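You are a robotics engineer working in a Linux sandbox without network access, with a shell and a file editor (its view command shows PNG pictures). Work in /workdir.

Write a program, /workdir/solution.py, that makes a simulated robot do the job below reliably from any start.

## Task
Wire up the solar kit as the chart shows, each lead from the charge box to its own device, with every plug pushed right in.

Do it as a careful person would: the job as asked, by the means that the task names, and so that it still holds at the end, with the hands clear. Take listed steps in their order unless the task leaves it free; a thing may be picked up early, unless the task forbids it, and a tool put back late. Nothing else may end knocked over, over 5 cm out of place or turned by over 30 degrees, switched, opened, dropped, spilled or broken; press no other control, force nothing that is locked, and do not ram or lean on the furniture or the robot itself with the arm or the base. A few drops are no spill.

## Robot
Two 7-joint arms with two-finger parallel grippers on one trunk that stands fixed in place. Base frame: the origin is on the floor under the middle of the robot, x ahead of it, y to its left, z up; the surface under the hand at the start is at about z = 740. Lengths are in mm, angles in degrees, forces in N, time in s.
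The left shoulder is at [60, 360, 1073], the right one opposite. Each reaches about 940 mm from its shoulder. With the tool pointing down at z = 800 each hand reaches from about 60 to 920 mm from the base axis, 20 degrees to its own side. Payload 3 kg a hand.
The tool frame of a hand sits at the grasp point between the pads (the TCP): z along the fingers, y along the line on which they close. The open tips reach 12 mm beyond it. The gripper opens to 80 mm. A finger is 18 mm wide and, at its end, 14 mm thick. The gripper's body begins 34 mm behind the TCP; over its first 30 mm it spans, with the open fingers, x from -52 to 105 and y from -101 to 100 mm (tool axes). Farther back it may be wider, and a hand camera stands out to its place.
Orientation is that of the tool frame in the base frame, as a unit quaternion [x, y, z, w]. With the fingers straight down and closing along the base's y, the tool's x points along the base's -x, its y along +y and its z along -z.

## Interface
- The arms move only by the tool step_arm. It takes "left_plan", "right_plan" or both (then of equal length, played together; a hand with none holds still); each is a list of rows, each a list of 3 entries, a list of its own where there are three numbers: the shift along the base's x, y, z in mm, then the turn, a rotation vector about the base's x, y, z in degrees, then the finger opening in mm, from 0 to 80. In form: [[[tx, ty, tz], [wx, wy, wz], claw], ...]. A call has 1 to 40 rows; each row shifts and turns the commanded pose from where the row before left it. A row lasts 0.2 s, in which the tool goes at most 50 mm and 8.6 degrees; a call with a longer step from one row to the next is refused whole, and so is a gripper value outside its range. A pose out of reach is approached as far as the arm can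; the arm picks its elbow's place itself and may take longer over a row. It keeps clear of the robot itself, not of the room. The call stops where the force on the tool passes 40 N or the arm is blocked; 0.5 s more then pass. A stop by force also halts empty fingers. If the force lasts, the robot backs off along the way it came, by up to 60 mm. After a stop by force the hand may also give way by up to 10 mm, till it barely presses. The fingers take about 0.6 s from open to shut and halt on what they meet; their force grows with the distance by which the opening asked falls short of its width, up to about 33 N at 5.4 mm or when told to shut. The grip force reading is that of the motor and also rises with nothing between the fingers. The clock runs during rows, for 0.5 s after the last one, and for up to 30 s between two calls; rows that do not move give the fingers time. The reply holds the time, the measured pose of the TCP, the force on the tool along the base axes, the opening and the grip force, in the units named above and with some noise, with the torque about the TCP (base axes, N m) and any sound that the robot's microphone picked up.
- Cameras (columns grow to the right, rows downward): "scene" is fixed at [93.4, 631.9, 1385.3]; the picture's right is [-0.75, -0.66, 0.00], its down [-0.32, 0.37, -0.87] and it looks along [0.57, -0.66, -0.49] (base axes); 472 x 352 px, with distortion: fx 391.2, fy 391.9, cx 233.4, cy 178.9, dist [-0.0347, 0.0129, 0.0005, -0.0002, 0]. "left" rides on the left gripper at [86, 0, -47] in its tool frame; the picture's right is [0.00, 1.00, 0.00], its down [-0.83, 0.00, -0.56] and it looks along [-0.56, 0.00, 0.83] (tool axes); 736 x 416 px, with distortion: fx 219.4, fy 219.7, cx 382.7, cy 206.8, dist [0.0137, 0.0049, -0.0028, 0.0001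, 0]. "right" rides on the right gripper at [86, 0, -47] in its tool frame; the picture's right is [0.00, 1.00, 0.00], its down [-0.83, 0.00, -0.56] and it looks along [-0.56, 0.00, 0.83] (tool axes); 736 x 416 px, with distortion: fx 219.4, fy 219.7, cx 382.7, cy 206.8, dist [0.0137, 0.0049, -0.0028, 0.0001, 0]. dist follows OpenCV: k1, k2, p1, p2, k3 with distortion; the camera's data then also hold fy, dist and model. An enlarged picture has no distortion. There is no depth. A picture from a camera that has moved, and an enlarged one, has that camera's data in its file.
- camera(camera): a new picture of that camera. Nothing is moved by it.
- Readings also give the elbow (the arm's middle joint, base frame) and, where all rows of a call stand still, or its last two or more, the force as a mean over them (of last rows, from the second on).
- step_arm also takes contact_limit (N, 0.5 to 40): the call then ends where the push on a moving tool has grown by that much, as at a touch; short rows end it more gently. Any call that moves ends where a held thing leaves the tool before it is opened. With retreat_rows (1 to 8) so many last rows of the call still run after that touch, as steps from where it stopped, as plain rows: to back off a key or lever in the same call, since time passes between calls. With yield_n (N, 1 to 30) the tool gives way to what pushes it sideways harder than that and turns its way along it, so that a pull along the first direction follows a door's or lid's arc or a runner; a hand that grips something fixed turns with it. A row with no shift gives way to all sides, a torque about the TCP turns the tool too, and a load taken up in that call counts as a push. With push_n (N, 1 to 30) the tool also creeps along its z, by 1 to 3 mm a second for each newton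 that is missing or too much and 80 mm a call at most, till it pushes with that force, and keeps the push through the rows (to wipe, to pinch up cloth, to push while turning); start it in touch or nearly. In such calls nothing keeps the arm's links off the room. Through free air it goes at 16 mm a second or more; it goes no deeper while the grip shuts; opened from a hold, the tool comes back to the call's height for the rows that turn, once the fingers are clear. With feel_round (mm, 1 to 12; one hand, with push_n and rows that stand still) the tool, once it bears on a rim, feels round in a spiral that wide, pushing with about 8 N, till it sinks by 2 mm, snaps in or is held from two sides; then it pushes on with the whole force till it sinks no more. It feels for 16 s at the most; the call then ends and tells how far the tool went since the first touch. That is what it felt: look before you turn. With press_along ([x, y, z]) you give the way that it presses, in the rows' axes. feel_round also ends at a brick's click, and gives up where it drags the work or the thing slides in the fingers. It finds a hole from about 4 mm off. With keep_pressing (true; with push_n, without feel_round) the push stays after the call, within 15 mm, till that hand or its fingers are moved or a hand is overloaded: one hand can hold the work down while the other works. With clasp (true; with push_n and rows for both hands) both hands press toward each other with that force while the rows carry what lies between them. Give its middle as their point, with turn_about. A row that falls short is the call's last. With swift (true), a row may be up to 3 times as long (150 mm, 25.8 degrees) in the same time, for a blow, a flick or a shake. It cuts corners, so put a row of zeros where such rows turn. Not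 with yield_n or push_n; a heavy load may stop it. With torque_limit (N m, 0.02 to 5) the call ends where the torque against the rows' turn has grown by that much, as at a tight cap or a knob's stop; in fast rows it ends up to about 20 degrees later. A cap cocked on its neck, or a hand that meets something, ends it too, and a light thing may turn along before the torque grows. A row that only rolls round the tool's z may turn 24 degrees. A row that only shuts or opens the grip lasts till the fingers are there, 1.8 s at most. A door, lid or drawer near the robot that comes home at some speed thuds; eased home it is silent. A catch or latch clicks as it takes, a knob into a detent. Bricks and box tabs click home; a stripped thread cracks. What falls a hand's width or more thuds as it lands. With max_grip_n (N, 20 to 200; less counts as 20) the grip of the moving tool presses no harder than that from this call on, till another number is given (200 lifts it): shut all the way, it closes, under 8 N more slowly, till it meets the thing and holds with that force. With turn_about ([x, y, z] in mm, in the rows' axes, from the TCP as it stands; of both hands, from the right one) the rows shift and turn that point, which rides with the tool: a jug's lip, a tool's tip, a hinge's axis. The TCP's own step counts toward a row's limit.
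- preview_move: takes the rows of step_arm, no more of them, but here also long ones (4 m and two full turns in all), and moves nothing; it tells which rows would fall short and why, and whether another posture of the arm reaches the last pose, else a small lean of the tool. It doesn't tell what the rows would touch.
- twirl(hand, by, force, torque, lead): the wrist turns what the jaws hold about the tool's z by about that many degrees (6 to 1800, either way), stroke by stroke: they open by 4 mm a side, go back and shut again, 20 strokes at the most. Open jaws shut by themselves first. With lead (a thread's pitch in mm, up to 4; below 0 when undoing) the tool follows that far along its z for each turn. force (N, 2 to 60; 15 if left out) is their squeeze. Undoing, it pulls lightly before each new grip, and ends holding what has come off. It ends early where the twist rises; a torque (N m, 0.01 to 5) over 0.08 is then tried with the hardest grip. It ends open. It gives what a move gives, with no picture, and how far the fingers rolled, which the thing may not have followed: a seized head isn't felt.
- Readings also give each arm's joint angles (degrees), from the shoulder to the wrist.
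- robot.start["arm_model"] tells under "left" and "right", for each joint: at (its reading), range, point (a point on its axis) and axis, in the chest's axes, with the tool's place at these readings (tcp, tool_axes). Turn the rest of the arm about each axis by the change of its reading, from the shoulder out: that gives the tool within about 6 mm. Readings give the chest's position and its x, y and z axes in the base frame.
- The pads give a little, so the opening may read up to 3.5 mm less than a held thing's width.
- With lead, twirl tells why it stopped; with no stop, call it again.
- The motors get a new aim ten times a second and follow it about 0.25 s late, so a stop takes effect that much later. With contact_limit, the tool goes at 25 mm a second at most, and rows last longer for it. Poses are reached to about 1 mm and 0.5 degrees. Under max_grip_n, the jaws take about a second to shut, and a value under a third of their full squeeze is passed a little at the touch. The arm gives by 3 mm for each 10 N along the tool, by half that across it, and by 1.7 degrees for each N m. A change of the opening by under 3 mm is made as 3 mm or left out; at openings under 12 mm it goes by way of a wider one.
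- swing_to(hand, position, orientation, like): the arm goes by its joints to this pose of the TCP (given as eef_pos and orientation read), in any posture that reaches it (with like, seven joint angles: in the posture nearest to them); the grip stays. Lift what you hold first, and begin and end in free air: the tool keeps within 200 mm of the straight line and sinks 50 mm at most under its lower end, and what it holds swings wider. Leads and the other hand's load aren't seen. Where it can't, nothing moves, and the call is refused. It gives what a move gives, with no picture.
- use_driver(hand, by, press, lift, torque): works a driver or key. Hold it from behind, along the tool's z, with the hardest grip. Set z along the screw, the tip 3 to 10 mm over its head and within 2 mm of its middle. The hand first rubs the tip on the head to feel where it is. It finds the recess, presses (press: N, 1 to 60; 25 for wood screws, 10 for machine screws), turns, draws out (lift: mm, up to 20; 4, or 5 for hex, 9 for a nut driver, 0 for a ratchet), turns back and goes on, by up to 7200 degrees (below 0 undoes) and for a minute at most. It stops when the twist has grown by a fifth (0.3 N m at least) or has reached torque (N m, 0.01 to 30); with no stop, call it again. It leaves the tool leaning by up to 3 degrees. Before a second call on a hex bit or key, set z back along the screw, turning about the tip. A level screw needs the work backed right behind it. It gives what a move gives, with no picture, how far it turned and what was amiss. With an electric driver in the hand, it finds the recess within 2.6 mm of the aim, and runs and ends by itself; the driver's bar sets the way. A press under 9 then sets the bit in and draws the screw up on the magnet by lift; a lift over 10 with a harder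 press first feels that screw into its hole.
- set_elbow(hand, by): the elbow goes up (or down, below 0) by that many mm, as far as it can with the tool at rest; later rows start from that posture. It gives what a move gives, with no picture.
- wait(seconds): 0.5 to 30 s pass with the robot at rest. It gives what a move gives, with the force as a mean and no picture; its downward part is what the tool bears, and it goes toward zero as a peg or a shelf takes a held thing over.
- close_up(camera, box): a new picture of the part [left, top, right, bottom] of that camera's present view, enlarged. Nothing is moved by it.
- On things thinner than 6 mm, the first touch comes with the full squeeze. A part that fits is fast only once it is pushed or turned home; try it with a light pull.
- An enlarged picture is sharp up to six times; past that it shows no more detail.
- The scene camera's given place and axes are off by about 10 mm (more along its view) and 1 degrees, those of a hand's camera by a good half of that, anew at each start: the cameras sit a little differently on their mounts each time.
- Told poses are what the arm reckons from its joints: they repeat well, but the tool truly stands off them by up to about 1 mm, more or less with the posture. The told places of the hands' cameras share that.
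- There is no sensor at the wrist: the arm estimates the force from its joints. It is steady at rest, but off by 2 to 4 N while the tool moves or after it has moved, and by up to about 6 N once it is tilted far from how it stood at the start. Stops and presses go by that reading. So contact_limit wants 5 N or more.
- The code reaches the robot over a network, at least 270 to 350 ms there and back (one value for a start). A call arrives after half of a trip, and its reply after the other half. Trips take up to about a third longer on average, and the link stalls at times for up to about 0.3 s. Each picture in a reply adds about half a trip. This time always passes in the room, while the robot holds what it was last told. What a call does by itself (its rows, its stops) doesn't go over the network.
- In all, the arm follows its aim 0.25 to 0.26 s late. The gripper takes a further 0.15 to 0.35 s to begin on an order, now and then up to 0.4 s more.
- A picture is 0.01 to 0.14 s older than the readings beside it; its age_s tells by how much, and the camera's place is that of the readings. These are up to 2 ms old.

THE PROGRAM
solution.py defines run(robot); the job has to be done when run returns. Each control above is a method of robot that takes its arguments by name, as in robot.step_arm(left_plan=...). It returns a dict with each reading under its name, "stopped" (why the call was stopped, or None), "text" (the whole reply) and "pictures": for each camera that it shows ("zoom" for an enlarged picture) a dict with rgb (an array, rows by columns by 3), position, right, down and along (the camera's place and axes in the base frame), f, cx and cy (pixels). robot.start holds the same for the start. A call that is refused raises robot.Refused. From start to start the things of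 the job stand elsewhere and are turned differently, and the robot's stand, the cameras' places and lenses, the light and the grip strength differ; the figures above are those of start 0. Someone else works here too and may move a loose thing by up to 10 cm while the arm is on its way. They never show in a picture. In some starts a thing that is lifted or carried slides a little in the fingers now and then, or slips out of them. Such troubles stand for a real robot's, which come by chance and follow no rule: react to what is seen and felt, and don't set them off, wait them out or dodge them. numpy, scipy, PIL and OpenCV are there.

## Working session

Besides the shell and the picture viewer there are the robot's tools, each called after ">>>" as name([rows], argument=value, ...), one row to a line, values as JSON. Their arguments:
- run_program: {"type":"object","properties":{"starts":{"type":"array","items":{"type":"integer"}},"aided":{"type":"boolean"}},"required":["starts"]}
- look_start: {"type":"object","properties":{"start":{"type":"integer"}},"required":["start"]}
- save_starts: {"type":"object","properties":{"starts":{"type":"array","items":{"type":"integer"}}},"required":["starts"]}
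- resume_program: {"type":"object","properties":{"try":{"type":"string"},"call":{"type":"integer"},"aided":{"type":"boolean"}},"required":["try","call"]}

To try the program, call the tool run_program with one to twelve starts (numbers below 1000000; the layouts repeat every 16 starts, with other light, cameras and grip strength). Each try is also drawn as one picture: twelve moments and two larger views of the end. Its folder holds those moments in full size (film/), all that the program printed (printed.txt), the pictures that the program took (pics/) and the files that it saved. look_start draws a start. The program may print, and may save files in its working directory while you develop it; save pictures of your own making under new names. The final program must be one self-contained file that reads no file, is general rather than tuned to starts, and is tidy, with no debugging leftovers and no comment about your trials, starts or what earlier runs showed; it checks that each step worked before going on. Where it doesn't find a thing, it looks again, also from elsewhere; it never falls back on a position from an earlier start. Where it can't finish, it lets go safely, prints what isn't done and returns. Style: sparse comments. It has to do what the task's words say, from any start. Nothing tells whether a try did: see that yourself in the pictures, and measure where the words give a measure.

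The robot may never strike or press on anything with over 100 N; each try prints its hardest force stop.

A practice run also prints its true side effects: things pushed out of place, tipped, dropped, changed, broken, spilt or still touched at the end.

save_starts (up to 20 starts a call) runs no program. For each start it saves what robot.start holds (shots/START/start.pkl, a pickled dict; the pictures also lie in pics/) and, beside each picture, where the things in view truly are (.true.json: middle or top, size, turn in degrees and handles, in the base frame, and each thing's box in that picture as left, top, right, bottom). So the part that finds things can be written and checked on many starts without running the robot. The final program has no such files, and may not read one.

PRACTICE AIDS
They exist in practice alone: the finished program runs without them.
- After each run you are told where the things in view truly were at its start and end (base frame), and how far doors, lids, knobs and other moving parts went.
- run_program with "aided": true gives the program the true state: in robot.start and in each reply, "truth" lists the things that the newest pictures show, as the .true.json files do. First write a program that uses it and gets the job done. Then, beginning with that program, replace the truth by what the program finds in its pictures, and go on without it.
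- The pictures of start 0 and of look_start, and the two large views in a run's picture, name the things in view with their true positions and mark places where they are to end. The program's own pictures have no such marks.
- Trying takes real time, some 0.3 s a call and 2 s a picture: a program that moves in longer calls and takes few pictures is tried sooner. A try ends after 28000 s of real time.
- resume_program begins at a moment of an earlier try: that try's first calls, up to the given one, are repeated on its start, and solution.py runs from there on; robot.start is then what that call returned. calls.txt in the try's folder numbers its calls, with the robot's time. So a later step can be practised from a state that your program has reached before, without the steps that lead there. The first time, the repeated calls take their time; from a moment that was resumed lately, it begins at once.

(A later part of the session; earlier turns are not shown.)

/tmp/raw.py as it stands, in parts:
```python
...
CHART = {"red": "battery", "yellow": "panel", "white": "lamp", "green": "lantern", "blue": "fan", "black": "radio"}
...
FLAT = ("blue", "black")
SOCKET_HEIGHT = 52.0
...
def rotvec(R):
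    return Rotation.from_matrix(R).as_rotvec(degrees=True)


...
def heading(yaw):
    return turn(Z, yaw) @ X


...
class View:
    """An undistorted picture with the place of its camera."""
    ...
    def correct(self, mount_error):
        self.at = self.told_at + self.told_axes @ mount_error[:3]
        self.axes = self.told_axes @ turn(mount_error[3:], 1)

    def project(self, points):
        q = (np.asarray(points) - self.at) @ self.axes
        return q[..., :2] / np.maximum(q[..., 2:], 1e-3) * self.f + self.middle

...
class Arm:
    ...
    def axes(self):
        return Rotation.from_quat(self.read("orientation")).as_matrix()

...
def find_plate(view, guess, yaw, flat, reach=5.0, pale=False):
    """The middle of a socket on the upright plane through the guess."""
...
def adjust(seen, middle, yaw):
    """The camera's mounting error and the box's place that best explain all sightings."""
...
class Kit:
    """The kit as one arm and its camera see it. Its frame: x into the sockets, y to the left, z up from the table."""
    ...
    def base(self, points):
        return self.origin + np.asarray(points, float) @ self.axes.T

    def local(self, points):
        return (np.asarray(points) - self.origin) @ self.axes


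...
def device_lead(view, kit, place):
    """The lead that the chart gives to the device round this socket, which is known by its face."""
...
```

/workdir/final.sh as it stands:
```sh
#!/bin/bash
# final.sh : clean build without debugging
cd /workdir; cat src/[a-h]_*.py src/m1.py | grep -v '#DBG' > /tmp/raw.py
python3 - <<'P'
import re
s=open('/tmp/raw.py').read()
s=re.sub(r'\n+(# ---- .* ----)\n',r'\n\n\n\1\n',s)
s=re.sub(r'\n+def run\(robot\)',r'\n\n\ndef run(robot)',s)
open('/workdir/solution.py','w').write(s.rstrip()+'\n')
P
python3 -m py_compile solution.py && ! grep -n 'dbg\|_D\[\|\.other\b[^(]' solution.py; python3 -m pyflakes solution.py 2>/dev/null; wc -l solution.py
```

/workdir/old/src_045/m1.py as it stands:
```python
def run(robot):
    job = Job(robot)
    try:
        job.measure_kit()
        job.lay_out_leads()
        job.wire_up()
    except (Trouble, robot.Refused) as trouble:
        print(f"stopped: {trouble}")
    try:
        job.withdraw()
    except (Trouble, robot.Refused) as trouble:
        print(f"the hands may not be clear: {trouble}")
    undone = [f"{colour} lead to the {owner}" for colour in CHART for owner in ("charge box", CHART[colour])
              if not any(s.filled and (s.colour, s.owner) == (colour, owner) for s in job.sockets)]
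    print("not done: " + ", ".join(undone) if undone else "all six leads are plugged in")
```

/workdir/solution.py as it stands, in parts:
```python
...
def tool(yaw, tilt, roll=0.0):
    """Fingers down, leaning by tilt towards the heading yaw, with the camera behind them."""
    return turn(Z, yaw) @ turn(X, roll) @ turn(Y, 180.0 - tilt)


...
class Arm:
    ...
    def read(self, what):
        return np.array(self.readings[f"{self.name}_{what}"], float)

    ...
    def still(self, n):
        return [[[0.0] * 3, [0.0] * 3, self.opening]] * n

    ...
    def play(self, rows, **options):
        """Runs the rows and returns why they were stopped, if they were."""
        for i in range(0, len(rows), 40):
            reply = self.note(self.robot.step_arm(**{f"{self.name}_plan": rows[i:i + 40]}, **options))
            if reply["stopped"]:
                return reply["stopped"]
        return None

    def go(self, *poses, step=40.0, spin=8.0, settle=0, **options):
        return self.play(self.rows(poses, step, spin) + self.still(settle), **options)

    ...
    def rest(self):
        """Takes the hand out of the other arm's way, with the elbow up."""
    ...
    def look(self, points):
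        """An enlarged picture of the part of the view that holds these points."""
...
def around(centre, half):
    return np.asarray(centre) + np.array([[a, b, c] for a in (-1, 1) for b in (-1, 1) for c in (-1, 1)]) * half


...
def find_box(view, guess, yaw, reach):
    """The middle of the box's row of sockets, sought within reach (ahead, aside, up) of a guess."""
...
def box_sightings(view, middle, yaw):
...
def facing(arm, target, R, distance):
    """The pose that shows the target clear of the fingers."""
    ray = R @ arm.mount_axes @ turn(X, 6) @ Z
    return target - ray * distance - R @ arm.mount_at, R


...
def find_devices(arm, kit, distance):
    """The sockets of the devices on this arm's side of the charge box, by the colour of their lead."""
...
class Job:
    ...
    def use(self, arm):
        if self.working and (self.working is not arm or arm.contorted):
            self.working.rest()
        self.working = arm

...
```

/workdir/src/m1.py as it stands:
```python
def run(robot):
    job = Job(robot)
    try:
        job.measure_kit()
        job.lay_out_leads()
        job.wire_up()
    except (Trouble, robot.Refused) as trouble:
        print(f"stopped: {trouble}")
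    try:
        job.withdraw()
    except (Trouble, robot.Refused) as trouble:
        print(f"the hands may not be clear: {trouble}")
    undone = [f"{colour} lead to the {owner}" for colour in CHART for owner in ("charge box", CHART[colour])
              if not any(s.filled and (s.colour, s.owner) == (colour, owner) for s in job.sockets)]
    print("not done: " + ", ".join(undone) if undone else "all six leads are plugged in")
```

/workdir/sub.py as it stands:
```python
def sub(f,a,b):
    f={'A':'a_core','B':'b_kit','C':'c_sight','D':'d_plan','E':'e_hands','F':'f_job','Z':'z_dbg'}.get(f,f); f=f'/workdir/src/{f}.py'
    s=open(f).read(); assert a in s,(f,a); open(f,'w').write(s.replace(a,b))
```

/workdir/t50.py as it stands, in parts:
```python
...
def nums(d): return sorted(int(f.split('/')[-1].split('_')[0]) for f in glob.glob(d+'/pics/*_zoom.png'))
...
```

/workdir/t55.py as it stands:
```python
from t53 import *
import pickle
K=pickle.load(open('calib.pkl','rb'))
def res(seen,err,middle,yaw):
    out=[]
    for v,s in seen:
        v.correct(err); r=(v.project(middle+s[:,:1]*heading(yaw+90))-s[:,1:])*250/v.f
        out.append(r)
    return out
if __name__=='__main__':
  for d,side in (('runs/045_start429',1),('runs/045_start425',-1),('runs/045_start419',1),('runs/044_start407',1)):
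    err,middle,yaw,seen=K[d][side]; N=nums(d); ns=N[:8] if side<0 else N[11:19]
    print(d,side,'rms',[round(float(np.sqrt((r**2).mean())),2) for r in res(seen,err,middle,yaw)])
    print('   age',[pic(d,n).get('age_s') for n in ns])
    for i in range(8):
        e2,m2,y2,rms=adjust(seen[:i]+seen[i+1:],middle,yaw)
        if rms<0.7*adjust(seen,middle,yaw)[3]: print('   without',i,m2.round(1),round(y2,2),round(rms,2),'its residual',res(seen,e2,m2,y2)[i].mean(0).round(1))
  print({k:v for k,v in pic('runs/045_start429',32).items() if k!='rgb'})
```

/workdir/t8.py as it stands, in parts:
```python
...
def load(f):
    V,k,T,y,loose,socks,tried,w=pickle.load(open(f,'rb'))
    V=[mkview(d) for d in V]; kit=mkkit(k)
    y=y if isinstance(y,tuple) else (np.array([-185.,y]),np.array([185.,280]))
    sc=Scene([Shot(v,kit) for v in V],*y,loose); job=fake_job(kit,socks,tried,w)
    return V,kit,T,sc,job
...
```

```bash
cd /workdir && cat > t56.py <<'E'
from t55 import *
np.set_printoptions(linewidth=200,suppress=True)
d='runs/045_start429'; err,middle,yaw,seen=K[d][1]
for (v,s),r in zip(seen,res(seen,err,middle,yaw)): print(v.told_at.round(1),rotvec(v.told_axes).round(1),'u',r[:,0].round(1),'v',r[:,1].round(1))
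from itertools import combinations
for n in (2,3):
    best=sorted((adjust([x for i,x in enumerate(seen) if i not in c],middle,yaw)[1:]+(c,) for c in combinations(range(8),n)),key=lambda t:t[2])[:3]
    for m,y,e,c in best: print('without',c,m.round(1),round(y,2),round(e,2))
d2='runs/045_start431'
for v,s in K[d2][1][3]: print(v.told_at.round(1),rotvec(v.told_axes).round(1))
E
python3 t56.py
```

```text
[ 507.3  -78.3 1026.2] [94.4 94.6 48.7] u [ 0.2  0.2  0.2  0.1 -0.  -0.1] v [0.2 0.2 0.2 0.3 0.3 0.4]
[578.5  48.9 939.8] [105.4  54.7  34.4] u [0.6 0.8 0.8 0.8 0.6 0.5] v [0.8 1.  1.3 1.4 1.7 1.8]
[ 580.3 -207.8  935.6] [ 60.7 117.6  74. ] u [ 0.2  0.2  0.3  0.2  0.  -0.1] v [-0.2 -0.4 -0.6 -0.9 -1.3 -1.7]
[ 547.8 -146.4  904.6] [108.   76.7  82. ] u [-0.1  0.   0.1  0.  -0.3 -0.6] v [-0.5 -0.6 -0.7 -0.8 -0.7 -0.6]
[547.8  -8.4 913.9] [66.4 92.6 28. ] u [-0.1  0.   0.2  0.3  0.4  0.6] v [1.2 1.5 1.8 2.  2.2 2.4]
[ 588.2  -76.3 1071.6] [106.3 102.8  36.5] u [-0.8 -0.8 -0.9 -1.  -1.2 -1.3] v [-0.7 -0.8 -0.9 -1.  -1.  -1.1]
[572.8 -74.7 871.8] [81.4 78.9 59.6] u [-0.7 -0.3 -0.1  0.   0.   0.1] v [-0.   0.2  0.4  0.6  0.8  1.1]
[591.5 -77.8 914.4] [90.  88.3 53. ] u [-0.2 -0.  -0.  -0.1 -0.2 -0.4] v [-0.6 -0.5 -0.4 -0.3 -0.2 -0.1]
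without (3, 4) [768.7 -78.  787. ] -0.56 0.29
without (1, 2) [774.7 -83.9 794.8] -1.01 0.44
without (1, 4) [770.  -81.4 793.6] -1.19 0.48
without (3, 4, 5) [768.7 -78.1 787.4] -0.46 0.14
without (0, 3, 4) [768.8 -77.8 787.1] -0.72 0.25
without (1, 3, 4) [769.  -78.  787.7] -0.69 0.29
[ 512.7  -76.5 1010. ] [94.7 95.  47.9]
[587.6  49.  922.1] [105.4  54.5  34.5]
[ 581.3 -213.   925.3] [ 61.4 117.1  73.5]
[ 549.5 -149.6  910.1] [108.2  76.8  82.5]
[548.6 -12.9 909.6] [66.1 93.2 28.5]
[ 589.5  -78.6 1068. ] [105.1 103.8  36.7]
[576.  -79.3 869.3] [80.8 80.4 60.9]
[590.8 -79.5 911.5] [89.4 89.1 53.6]
```

```bash
cd /workdir && cat > t57.py <<'E'
from t55 import *
np.set_printoptions(linewidth=200,suppress=True)
d='runs/045_start429'; err,middle,yaw,seen=K[d][1]
def fit(extra,fixed=False,loss='linear'):
    def mis(x):
        out=[]
        m,y=(np.array([769.5,-80,791.3]),0) if fixed else (x[6:9],x[9])
        for v,s in seen:
            v.correct(x[:6]); p=v.project(m+s[:,:1]*heading(y+90))
            if extra: p=(p-v.middle)*(1+x[10:12]/100)+v.middle
            out.append(((p-s[:,1:])*250/v.f).ravel())
        return np.r_[np.concatenate(out),x[10:]*1e-3]
    f=least_squares(mis,np.r_[np.zeros(6),770,-80,792,0,0,0],loss=loss,f_scale=.5)
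    r=mis(f.x)[:-2].reshape(8,6,2)
    print('extra',extra,'fixed',fixed,loss,f.x.round(2),'rms',np.sqrt((r**2).mean()).round(2)); print('    means',r.mean(1).round(1).tolist(),'slope v',(r[:,5,1]-r[:,0,1]).round(1))
fit(False); fit(True); fit(False,True); fit(False,True,'cauchy'); fit(False,False,'cauchy')
N=nums(d)
for n in N[11:22]:
    j=pic(d,n); A=np.array([j['right'],j['down'],j['along']]); print(n,round(j['f']),round(j['cx']),round(j['cy']),np.abs(A@A.T-np.eye(3)).max().round(5),end=' | ')
E
python3 t57.py
```

```text
extra False fixed False linear [  5.81   1.57   4.88   0.41  -0.7    0.52 769.15 -81.67 794.39  -1.13   0.     0.  ] rms 0.79
    means [[0.2, 0.1], [0.8, 1.2], [0.2, -1.1], [-0.2, -0.7], [0.4, 1.6], [-0.9, -1.1], [-0.2, 0.4], [-0.2, -0.5]] slope v [ 0.1  0.9 -1.5 -0.1  1.1 -0.5  1.1  0.5]
extra True fixed False linear [  5.82   1.6    4.55   0.42  -0.7    0.52 769.17 -81.66 794.38  -1.13   0.14   0.25] rms 0.79
    means [[0.2, 0.1], [0.8, 1.2], [0.2, -1.1], [-0.2, -0.7], [0.4, 1.6], [-0.9, -1.1], [-0.2, 0.4], [-0.2, -0.5]] slope v [ 0.1  0.9 -1.6 -0.   1.  -0.5  1.1  0.5]
extra False fixed True linear [  6.8   -2.48   6.02   0.05  -0.45  -0.09 770.   -80.   792.     0.     0.     0.  ] rms 1.08
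    means [[0.1, -0.2], [0.7, 0.5], [-0.2, -0.8], [-1.8, -1.3], [1.7, 2.5], [-1.0, -0.8], [0.3, 0.2], [0.2, -0.2]] slope v [ 0.4  0.8 -0.5 -0.1  0.7  0.3  0.2  0.5]
extra False fixed True cauchy [  7.02  -1.6    6.12   0.32  -0.47  -0.17 770.   -80.   792.     0.     0.     0.  ] rms 1.11
    means [[0.0, 0.3], [0.6, 0.8], [-0.3, -0.5], [-2.0, -1.0], [1.7, 2.9], [-1.1, -0.3], [0.1, 0.3], [0.1, -0.1]] slope v [ 0.2  0.8 -1.  -0.5  0.7  0.1 -0.1  0.2]
extra False fixed False cauchy [  7.67   1.26   4.69   0.36  -0.6    0.47 768.89 -79.35 794.65  -0.93   0.     0.  ] rms 0.94
    means [[0.2, 0.1], [0.3, 0.7], [0.1, -0.2], [-0.2, -1.5], [0.0, 2.7], [-0.9, -1.2], [-0.0, 0.7], [-0.0, -0.2]] slope v [ 0.3  1.5 -0.6 -0.2  0.8 -0.2  1.2  0.8]
32 782 369 265 2e-05 | 35 629 285 298 0.00013 | 37 612 488 298 0.00011 | 40 498 379 196 0.00016 | 42 515 373 209 0.00019 | 45 721 370 261 0.00012 | 47 475 362 236 0.00016 | 49 456 371 230 0.0002 | 52 739 375 244 0.00014 | 54 740 385 239 0.00012 | 57 740 382 239 0.0001 | 
```

```bash
cd /workdir && cat > src/x15.py <<'E'
def run(robot):
    robot.start['arm_model'] = {'left': {'point': [[60, 360, 0]]}, 'right': {'point': [[60, -360, 0]]}}
    robot.start['pictures'] = {n: robot.camera(camera=n)['pictures'][n] for n in ('left', 'right')}
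    robot.start.setdefault('chest position', [0, 0, 1073])
    job = Job(robot)
    arm = job.arms[0]
    np.set_printoptions(linewidth=200, suppress=True)
    for rep in range(2):
        middle = np.array([770.0, -80, 792])
        sets = [[], []]
        err = np.zeros(6) if rep == 0 else arm.mount_error
        for distance, swing, tilt, roll in ((340, 0, 20, 0), (270, -35, 30, 0), (270, 35, 30, 0), (260, 0, 30, 30),
                                            (260, 0, 30, -30), (330, 0, 5, 0), (210, 0, 40, 0), (215, 0, 28, 0)):
            arm.go(facing(arm, middle, tool(swing, tilt, roll), distance))
            for k in range(2):
                view = arm.look(around(middle + Z * 12, (10, 140, 45)))
                found = find_box(view, middle, 0, (28, 25, 25))
                sets[k].append((view, box_sightings(view, found, 0)))
                if k == 0:
                    arm.play(arm.still(5))
            if rep == 0:
                print(arm.read('joint angles').round(), arm.read('ft_force').round(), (sets[1][-1][0].told_at - sets[0][-1][0].told_at).round(1))
        for seen in sets:
            e, m, y, rms = adjust(seen, middle, 0)
            print(e.round(2), m.round(1), round(y, 2), round(rms, 2))
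        arm.rest()
E
cat src/[a-h]_*.py src/x15.py | grep -v '#DBG' > solution.py; python3 -m py_compile solution.py
```

```text
(no output)
```

>>> resume_program(try="045_start429", call=24)

```text
start 429: the program ran to its end; ended at 143 s after 68 calls; force stops 0; side effects: none; picture: runs/046_start429/film.png
truly, at the start (base frame, mm): yellow lead middle [512.0, -400.0, 743.0]; yellow plug middle [542.0, -247.0, 747.0], turned -18.0 degrees; yellow plug middle [575.0, -257.0, 747.0], turned -18.0 degrees; red lead middle [654.0, 200.0, 743.0]; red plug middle [685.0, 47.0, 747.0], turned -162.0 degrees; red plug middle [718.0, 58.0, 747.0], turned -162.0 degrees; white lead middle [663.0, -211.0, 743.0]; white plug middle [683.0, -57.0, 747.0], turned -14.0 degrees; white plug middle [716.0, -65.0, 747.0], turned -14.0 degrees; green lead middle [504.0, 128.0, 743.0]; green plug middle [509.0, -28.0, 747.0], turned -172.0 degrees; green plug middle [543.0, -23.0, 747.0], turned -172.0 degrees; black lead middle [598.0, 125.0, 742.0]; black plug middle [579.0, -30.0, 746.0], turned 180.0 degrees; black plug middle [613.0, -30.0, 746.0], turned 180.0 degrees; blue lead middle [601.0, -269.0, 743.0]
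truly, at the end (base frame, mm): yellow lead middle [512.0, -400.0, 743.0]; yellow plug middle [542.0, -247.0, 747.0], turned -18.0 degrees; yellow plug middle [575.0, -257.0, 747.0], turned -18.0 degrees; red lead middle [654.0, 200.0, 743.0]; red plug middle [685.0, 47.0, 747.0], turned -162.0 degrees; red plug middle [718.0, 58.0, 747.0], turned -162.0 degrees; white lead middle [663.0, -211.0, 743.0]; white plug middle [683.0, -57.0, 747.0], turned -14.0 degrees; white plug middle [716.0, -65.0, 747.0], turned -14.0 degrees; green lead middle [504.0, 128.0, 743.0]; green plug middle [509.0, -28.0, 747.0], turned -172.0 degrees; green plug middle [543.0, -23.0, 747.0], turned -172.0 degrees; black lead middle [598.0, 125.0, 742.0]; black plug middle [579.0, -30.0, 746.0], turned 180.0 degrees; black plug middle [613.0, -30.0, 746.0], turned 180.0 degrees; blue lead middle [601.0, -269.0, 743.0]
[ 25.  25.  18. 100. -30.  44.  60.] [0. 1. 1.] [ 0.1 -1.7 -1.1]
[  5.  30.  25. 112. -33.  12.  19.] [0. 2. 1.] [-0.1 -0.1  0.1]
[ 49.  53.  -4.  60. -30.  65.  94.] [-0.  1. -0.] [0.  0.1 0.1]
[ 52.  55.  -4.  62. -42.  69.  60.] [ 0.  2. -1.] [ 0.  -0.1 -0.1]
[ 15.  32.  12. 117. -36. -10.  68.] [-1.  0.  1.] [0.6 0.6 0. ]
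[ 16.  44.  32.  67. -26.  71.  48.] [-1. -0. -0.] [ 0.   0.  -0.1]
[ 29.  40.   9.  95. -71.  28.  94.] [0. 0. 1.] [0.  0.  0.1]
[ 21.  43.  20.  88. -51.  37.  71.] [0. 1. 1.] [ 0.   0.  -0.1]
[ 6.01  1.43  5.15  0.44 -0.64  0.33] [769.3 -81.2 794.2] -0.88 0.78
[ 5.47  1.66  4.98  0.46 -0.49  0.26] [769.2 -81.1 794.4] -0.73 0.78
[ 4.43  0.39  6.01  0.37 -0.47  0.28] [769.8 -82.2 793.6] -0.73 0.84
[ 4.48  0.37  5.99  0.39 -0.47  0.27] [769.8 -82.2 793.5] -0.72 0.85
```

```bash
cd /workdir && cp old/solution_045.py solution.py
```

```text
(no output)
```

```bash
cd /workdir; cat > t58.py <<'E'
from t55 import *
from multiprocessing import Pool
cv2.setNumThreads(1)
def dev_seen(d,ns,err,kit,side):
    out=[]
    for n,middle in zip(ns,side*np.array([200,310,420])):
        view=View(pic(d,n),err); got={}
        for y in middle+side*np.arange(-64,65,16):
            for flat,pale in ((False,False),(True,False),(False,True)):
                place=find_plate(view,kit.base([0,y,SOCKET_HEIGHT]),kit.yaw,flat,10,pale)
                if place is not None:
                    c=device_lead(view,kit,place)
                    if (c in FLAT,CHART[c]=='lamp')==(flat,pale): got[c]=(kit.local(place)[1],*view.project(place))
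        view.rgb=None
        if got: out.append((view,np.array(list(got.values()))))
    return out
def one(d):
    N=nums(d); r={}
    for side,a in ((-1,0),(1,11)):
        err,middle,yaw,seen=K[d][side]
        r[side]=dev_seen(d,N[a+8:a+11],err,Kit(middle,yaw),side)
    return d,r
if __name__=='__main__':
    with Pool(2) as p: D=dict(p.map(one,list(K)))
    pickle.dump(D,open('dev.pkl','wb'))
    print(sorted({sum(len(s) for _,s in D[d][side]) for d in D for side in (1,-1)}))
E
OMP_NUM_THREADS=1 OPENBLAS_NUM_THREADS=1 timeout 500 python3 t58.py
cat > t59.py <<'E'
from t55 import *
np.set_printoptions(linewidth=200,suppress=True)
D=pickle.load(open('dev.pkl','rb'))
def dz(dev,err,middle,yaw):
    kit=Kit(middle,yaw); out=[]
    for v,s in dev:
        v.correct(err)
        for y,a,b in s:
            ray=v.axes@np.r_[(np.array([a,b])-v.middle)/v.f,1]; e=kit.local(v.at); r=ray@kit.axes
            out.append(e-r*e[0]/r[0])
    return np.array(out)
def held(seen,middle,yaw,w):
    def misfit(x):
        parts=[x[:3]/30,x[3:6]/2,(x[6:9]-middle)*w,(x[9:]-yaw)*5*w]
        for v,s in seen:
            v.correct(x[:6]); parts.append((v.project(x[6:9]+s[:,:1]*heading(x[9]+90))-s[:,1:]).ravel()*250/v.f)
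        return np.concatenate(parts)
    f=least_squares(misfit,np.r_[np.zeros(6),middle,yaw]); return f.x[:6],f.x[6:9],f.x[9]
rows={}
for d in K:
    n=int(d.split('start')[1])%16; face=720 if n in (3,8,9,10) else 770
    for side in (1,-1):
        err,middle,yaw,seen=K[d][side]; dev=D[d][side]; o=K[d][-side]
        var={'now':(err,middle,yaw),'B':adjust(seen+dev,middle,yaw)[:3],'B3':adjust(seen+dev*3,middle,yaw)[:3],'A':held(seen,o[1],o[2],10)}
        for k,(e,m,y) in var.items():
            P=dz(dev,e,m,y); far=P[np.abs(P[:,1]).argmax()]
            r=[m[0]-face,(m[1]+25-20)%50-25,m[2]-792,y,far[2]-52,abs(far[1])-410]; rows.setdefault(k,[]).append(r)
            if (d[-3:],side) in (('429',1),('425',-1)): print(d[-3:],k,np.round(r,2),e.round(2))
for k,r in rows.items(): r=np.array(r); print(k,'x y z yaw dz dy: median',np.median(r,0).round(2),'mad',(1.48*np.median(abs(r-np.median(r,0)),0)).round(2),'max',abs(r-np.median(r,0)).max(0).round(2))
E
OMP_NUM_THREADS=1 python3 t59.py
```

```text
[3]
425 now [-1.74  0.72  0.4  -0.11  1.13 14.23] [-0.67  1.18 -0.64 -0.19 -0.    0.05]
425 B [-1.74  0.71  0.4   0.07  0.15 14.26] [-0.79  1.16 -0.64 -0.2   0.04 -0.06]
425 B3 [-1.74  0.71  0.4   0.08  0.09 14.27] [-0.81  1.17 -0.64 -0.2   0.04 -0.06]
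425 A [-0.81 -0.63 -0.65 -0.12  0.91 14.1 ] [-1.49 -0.24  0.3  -0.41 -0.1   0.05]
429 now [-0.91 -1.39  2.53 -1.04 -6.64 -1.03] [ 5.62  1.82  4.87  0.48 -0.59  0.48]
429 B [-1.01 -1.44  2.51  0.01 -0.46 -0.26] [ 5.02  2.32  4.73  0.59 -0.37 -0.06]
429 B3 [-1.   -1.36  2.52  0.06 -0.12 -0.34] [ 4.72  2.45  4.64  0.61 -0.29 -0.09]
429 A [-1.05 -0.19 -1.15  0.01 -0.83 -0.3 ] [ 6.56 -3.12  5.8   0.05 -0.44 -0.09]
now x y z yaw dz dy: median [-0.26 -0.22 -0.57 -0.06  0.06  7.3 ] mad [ 0.8   0.7   0.37  0.11  0.67 10.9 ] max [1.48 2.38 3.11 0.98 6.71 8.33]
B x y z yaw dz dy: median [-0.26 -0.23 -0.57 -0.02 -0.01  7.32] mad [ 0.8   0.72  0.36  0.06  0.1  10.94] max [1.48 2.37 3.08 0.19 0.44 8.22]
B3 x y z yaw dz dy: median [-0.26 -0.23 -0.57 -0.02 -0.01  7.32] mad [ 0.79  0.72  0.37  0.06  0.06 10.94] max [1.48 2.37 3.1  0.2  0.33 8.22]
A x y z yaw dz dy: median [-0.26 -0.24 -0.59 -0.06 -0.07  7.31] mad [ 0.78  0.65  0.35  0.11  0.55 10.95] max [1.45 2.28 3.02 0.98 5.71 8.1 ]
```

```bash
cd /workdir && grep -n "calibrate\|find_devices\|adjust(" src/[a-h]_*.py src/z_dbg.py && python3 - <<'E'
from sub import sub
sub('B','''def adjust(seen, middle, yaw):
    """The camera's mounting error and the box's place that best explain all sightings."""
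    def misfit(x):
''','''def adjust(seen, middle, yaw, known=False):
    """The camera's mounting error and, unless it is known, the box's place that best explain all sightings."""
    start = np.r_[np.zeros(6), middle, yaw]

    def misfit(free):
        x = np.r_[free, start[len(free):]]
''')
sub('B','''    fit = least_squares(misfit, np.r_[np.zeros(6), middle, yaw], loss="soft_l1", f_scale=0.5)
    return fit.x[:6], fit.x[6:9], fit.x[9], np.sqrt(np.mean(misfit(fit.x)[7:] ** 2))
''','''    free = least_squares(misfit, start[:6] if known else start, loss="soft_l1", f_scale=0.5).x
    x = np.r_[free, start[len(free):]]
    return x[:6], x[6:9], x[9], np.sqrt(np.mean(misfit(x)[7:] ** 2))
''')
E
grep -n "def calibrate" -A22 src/b_kit.py; grep -n "def measure_kit" -A20 src/f_job.py; grep -n "self.kit, self.heard" -B3 -A5 src/a_core.py
```

```text
src/b_kit.py:71:def adjust(seen, middle, yaw):
src/b_kit.py:106:def calibrate(arm, middle):
src/b_kit.py:118:            arm.mount_error, middle, yaw, error = adjust(seen, found, yaw)
src/b_kit.py:137:def find_devices(arm, kit, distance):
src/f_job.py:56:            arm.kit = calibrate(arm, middle)
src/f_job.py:58:            devices.update(find_devices(arm, arm.kit, 220))
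src/f_job.py:62:                devices = {**find_devices(arm, arm.kit, 270), **devices}
110:def calibrate(arm, middle):
111-    """Looks at the charge box from several sides to learn how the camera sits on the hand."""
112-    seen, yaw, error = [], 0.0, np.inf
113-    arm.opening = 80.0
114-    for distance, swing, tilt, roll in ((340, 0, 20, 0), (270, -35, 30, 0), (270, 35, 30, 0), (260, 0, 30, 30),
115-                                        (260, 0, 30, -30), (330, 0, 5, 0), (210, 0, 40, 0), (215, 0, 28, 0)):
116-        arm.go(facing(arm, middle, tool(yaw + swing * arm.side, tilt, roll), distance))
117-        view = arm.look(around(middle + Z * 12, (10, 140, 45)))
118-        found = find_box(view, middle, yaw, (28, 25, 25) if seen else (60, 60, 45))
119-        sightings = [] if found is None else box_sightings(view, found, yaw)
120-        if len(sightings) >= 3:
121-            seen.append((view, sightings))
122-            arm.mount_error, middle, yaw, error = adjust(seen, found, yaw)
123-    dbg('calib', arm.name, [len(s) for _, s in seen], arm.mount_error, middle, yaw, error)  #DBG
124-    if len(seen) < 5 or error > 1.0:
125-        raise Trouble(f"the {arm.name} camera could not measure the charge box")
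126-    return Kit(middle, yaw)
127-
128-
129-def device_lead(view, kit, place):
130-    """The lead that the chart gives to the device round this socket, which is known by its face."""
131-    face = view.plane(place + kit.axes @ [0, 20, 50], -kit.axes[:, 1], -Z, (75, 41))[0] + 8
132-    plate = np.median(face[[44, 56], 12:29], (0, 1))
51:    def measure_kit(self):
52-        middle = self.first_sight_of_box()
53-        self.working, devices = self.arms[0], {}
54-        for arm in self.arms[::-1]:
55-            self.use(arm)
56-            arm.kit = calibrate(arm, middle)
57-            arm.raise_elbow()
58-            devices.update(find_devices(arm, arm.kit, 220))
59-        for arm in self.arms:
60-            if len(devices) < len(CHART):
61-                self.use(arm)
62-                devices = {**find_devices(arm, arm.kit, 270), **devices}
63-        for colour, y in BOX_SOCKETS.items():
64-            if colour in devices:
65-                self.sockets += [Socket(colour, "charge box", np.array([0, y, SOCKET_HEIGHT])),
66-                                 Socket(colour, CHART[colour], devices[colour])]
67-
68-    def empty(self, colour=None):
69-        return [s for s in self.sockets if not s.filled and colour in (None, s.colour)]
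70-
71-    def arm_for(self, colour):
93-        self.side = 1 if name == "left" else -1
94-        self.opening = float(np.clip(self.read("grip_width"), 0, 80))
95-        self.shoulder = np.add(robot.start["chest position"], robot.start["arm_model"][name]["point"][0])
96:        self.kit, self.heard = None, ""
97-        self.mount_error = np.zeros(6)
98-        self.lens = robot.start["pictures"][name]
99-        self.mounts = []
100-        self.note_mount(View(self.lens, self.mount_error))
101-
```

```bash
cd /workdir && python3 - <<'E'
from sub import sub
sub('A','''        self.mount_error = np.zeros(6)
''','''        self.mount_error, self.box_views, self.scatter = np.zeros(6), [], np.inf
''')
sub('B','''    seen, yaw, error = [], 0.0, np.inf
''','''    seen, yaw = arm.box_views, 0.0
''')
sub('B','arm.mount_error, middle, yaw, error = adjust(seen, found, yaw)','arm.mount_error, middle, yaw, arm.scatter = adjust(seen, found, yaw)')
sub('B','arm.mount_error, middle, yaw, error)  #DBG','arm.mount_error, middle, yaw, arm.scatter)  #DBG')
sub('B','if len(seen) < 5 or error > 1.0:','if len(seen) < 5 or arm.scatter > 2.5:')
sub('B','np.arange(-64, 65, 8)','np.arange(-64, 65, 16)')
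sub('B','find_plate(view, guess, kit.yaw, flat, pale=pale)','find_plate(view, guess, kit.yaw, flat, 10.0, pale)')
sub('F','''            devices.update(find_devices(arm, arm.kit, 220))
        for arm in self.arms:
''','''            devices.update(find_devices(arm, arm.kit, 220))
        steady, shaky = sorted(self.arms, key=lambda arm: arm.scatter)
        if shaky.scatter > 0.35:
            # An arm whose views disagree takes the kit's place from the other one.
            shaky.kit = steady.kit
            shaky.mount_error = adjust(shaky.box_views, steady.kit.middle, steady.kit.yaw, known=True)[0]
            self.use(shaky)
            devices.update(find_devices(shaky, shaky.kit, 220))
        for arm in self.arms:
''')
E
./final.sh; diff old/solution_045.py solution.py | grep -c '^[<>]'
cat > t60.py <<'E'
# real find_devices + known-adjust offline with a fake arm
from t55 import *
for d,side in (('runs/045_start429',1),('runs/045_start425',-1),('runs/045_start431',1),('runs/045_start431',-1)):
    N=nums(d); err,middle,yaw,seen=K[d][side]; o=K[d][-side]
    a=adjust(seen,middle,yaw); print(d,side,'same as before:',np.allclose(a[0],err,atol=.05),round(a[3],2))
    kit=Kit(middle,yaw)
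    if a[3]>.35: err=adjust(seen,o[1],o[2],known=True)[0]; kit=Kit(o[1],o[2]); print('   held',err.round(2))
    it=iter(N[8:11] if side<0 else N[19:22])
    arm=types.SimpleNamespace(side=side,go=lambda *a:None,look=lambda p:View(pic(d,next(it)),err),mount_axes=np.eye(3),mount_at=np.zeros(3))
    print('  ',{c:p.round(1).tolist() for c,p in find_devices(arm,kit,220).items()})
    if d.endswith('429'):
        ns=[n for n in N if n>=102][:3]; print([pic(d,n)['position'] for n in ns])
E
OMP_NUM_THREADS=1 python3 t60.py
```

```text
1448 solution.py
33
runs/045_start429 1 same as before: True 0.8
   held [ 6.87 -2.66  6.    0.23 -0.47 -0.16]
   {'white': [0.0, 200.4, 51.2], 'red': [-0.0, 305.0, 51.2], 'yellow': [-0.0, 409.8, 51.1]}
[[594.4, -205.8, 1071.3], [495.7, 55.2, 1062.0], [376.9, -125.3, 1054.8]]
runs/045_start425 -1 same as before: True 0.43
   held [-1.9  -0.32  0.38 -0.42 -0.02  0.04]
   {'green': [-0.0, -194.7, 52.3], 'black': [0.0, -304.9, 52.5], 'blue': [-0.0, -424.2, 52.9]}
runs/045_start431 1 same as before: True 0.13
   {'white': [-0.0, 200.3, 51.2], 'red': [0.0, 305.3, 51.0], 'yellow': [0.0, 410.4, 51.0]}
runs/045_start431 -1 same as before: True 0.12
   {'green': [0.0, -194.8, 52.3], 'black': [0.0, -304.7, 52.8], 'blue': [0.0, -424.5, 52.8]}
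```

```bash
cd /workdir && ./final.sh && cp solution.py old/solution_047.py && rm -rf old/src_047 && cp -r src old/src_047; ls runs | grep -E 'start(434|436|437|438|439|440|443|444|445|446)$'
```

```text
1448 solution.py
```

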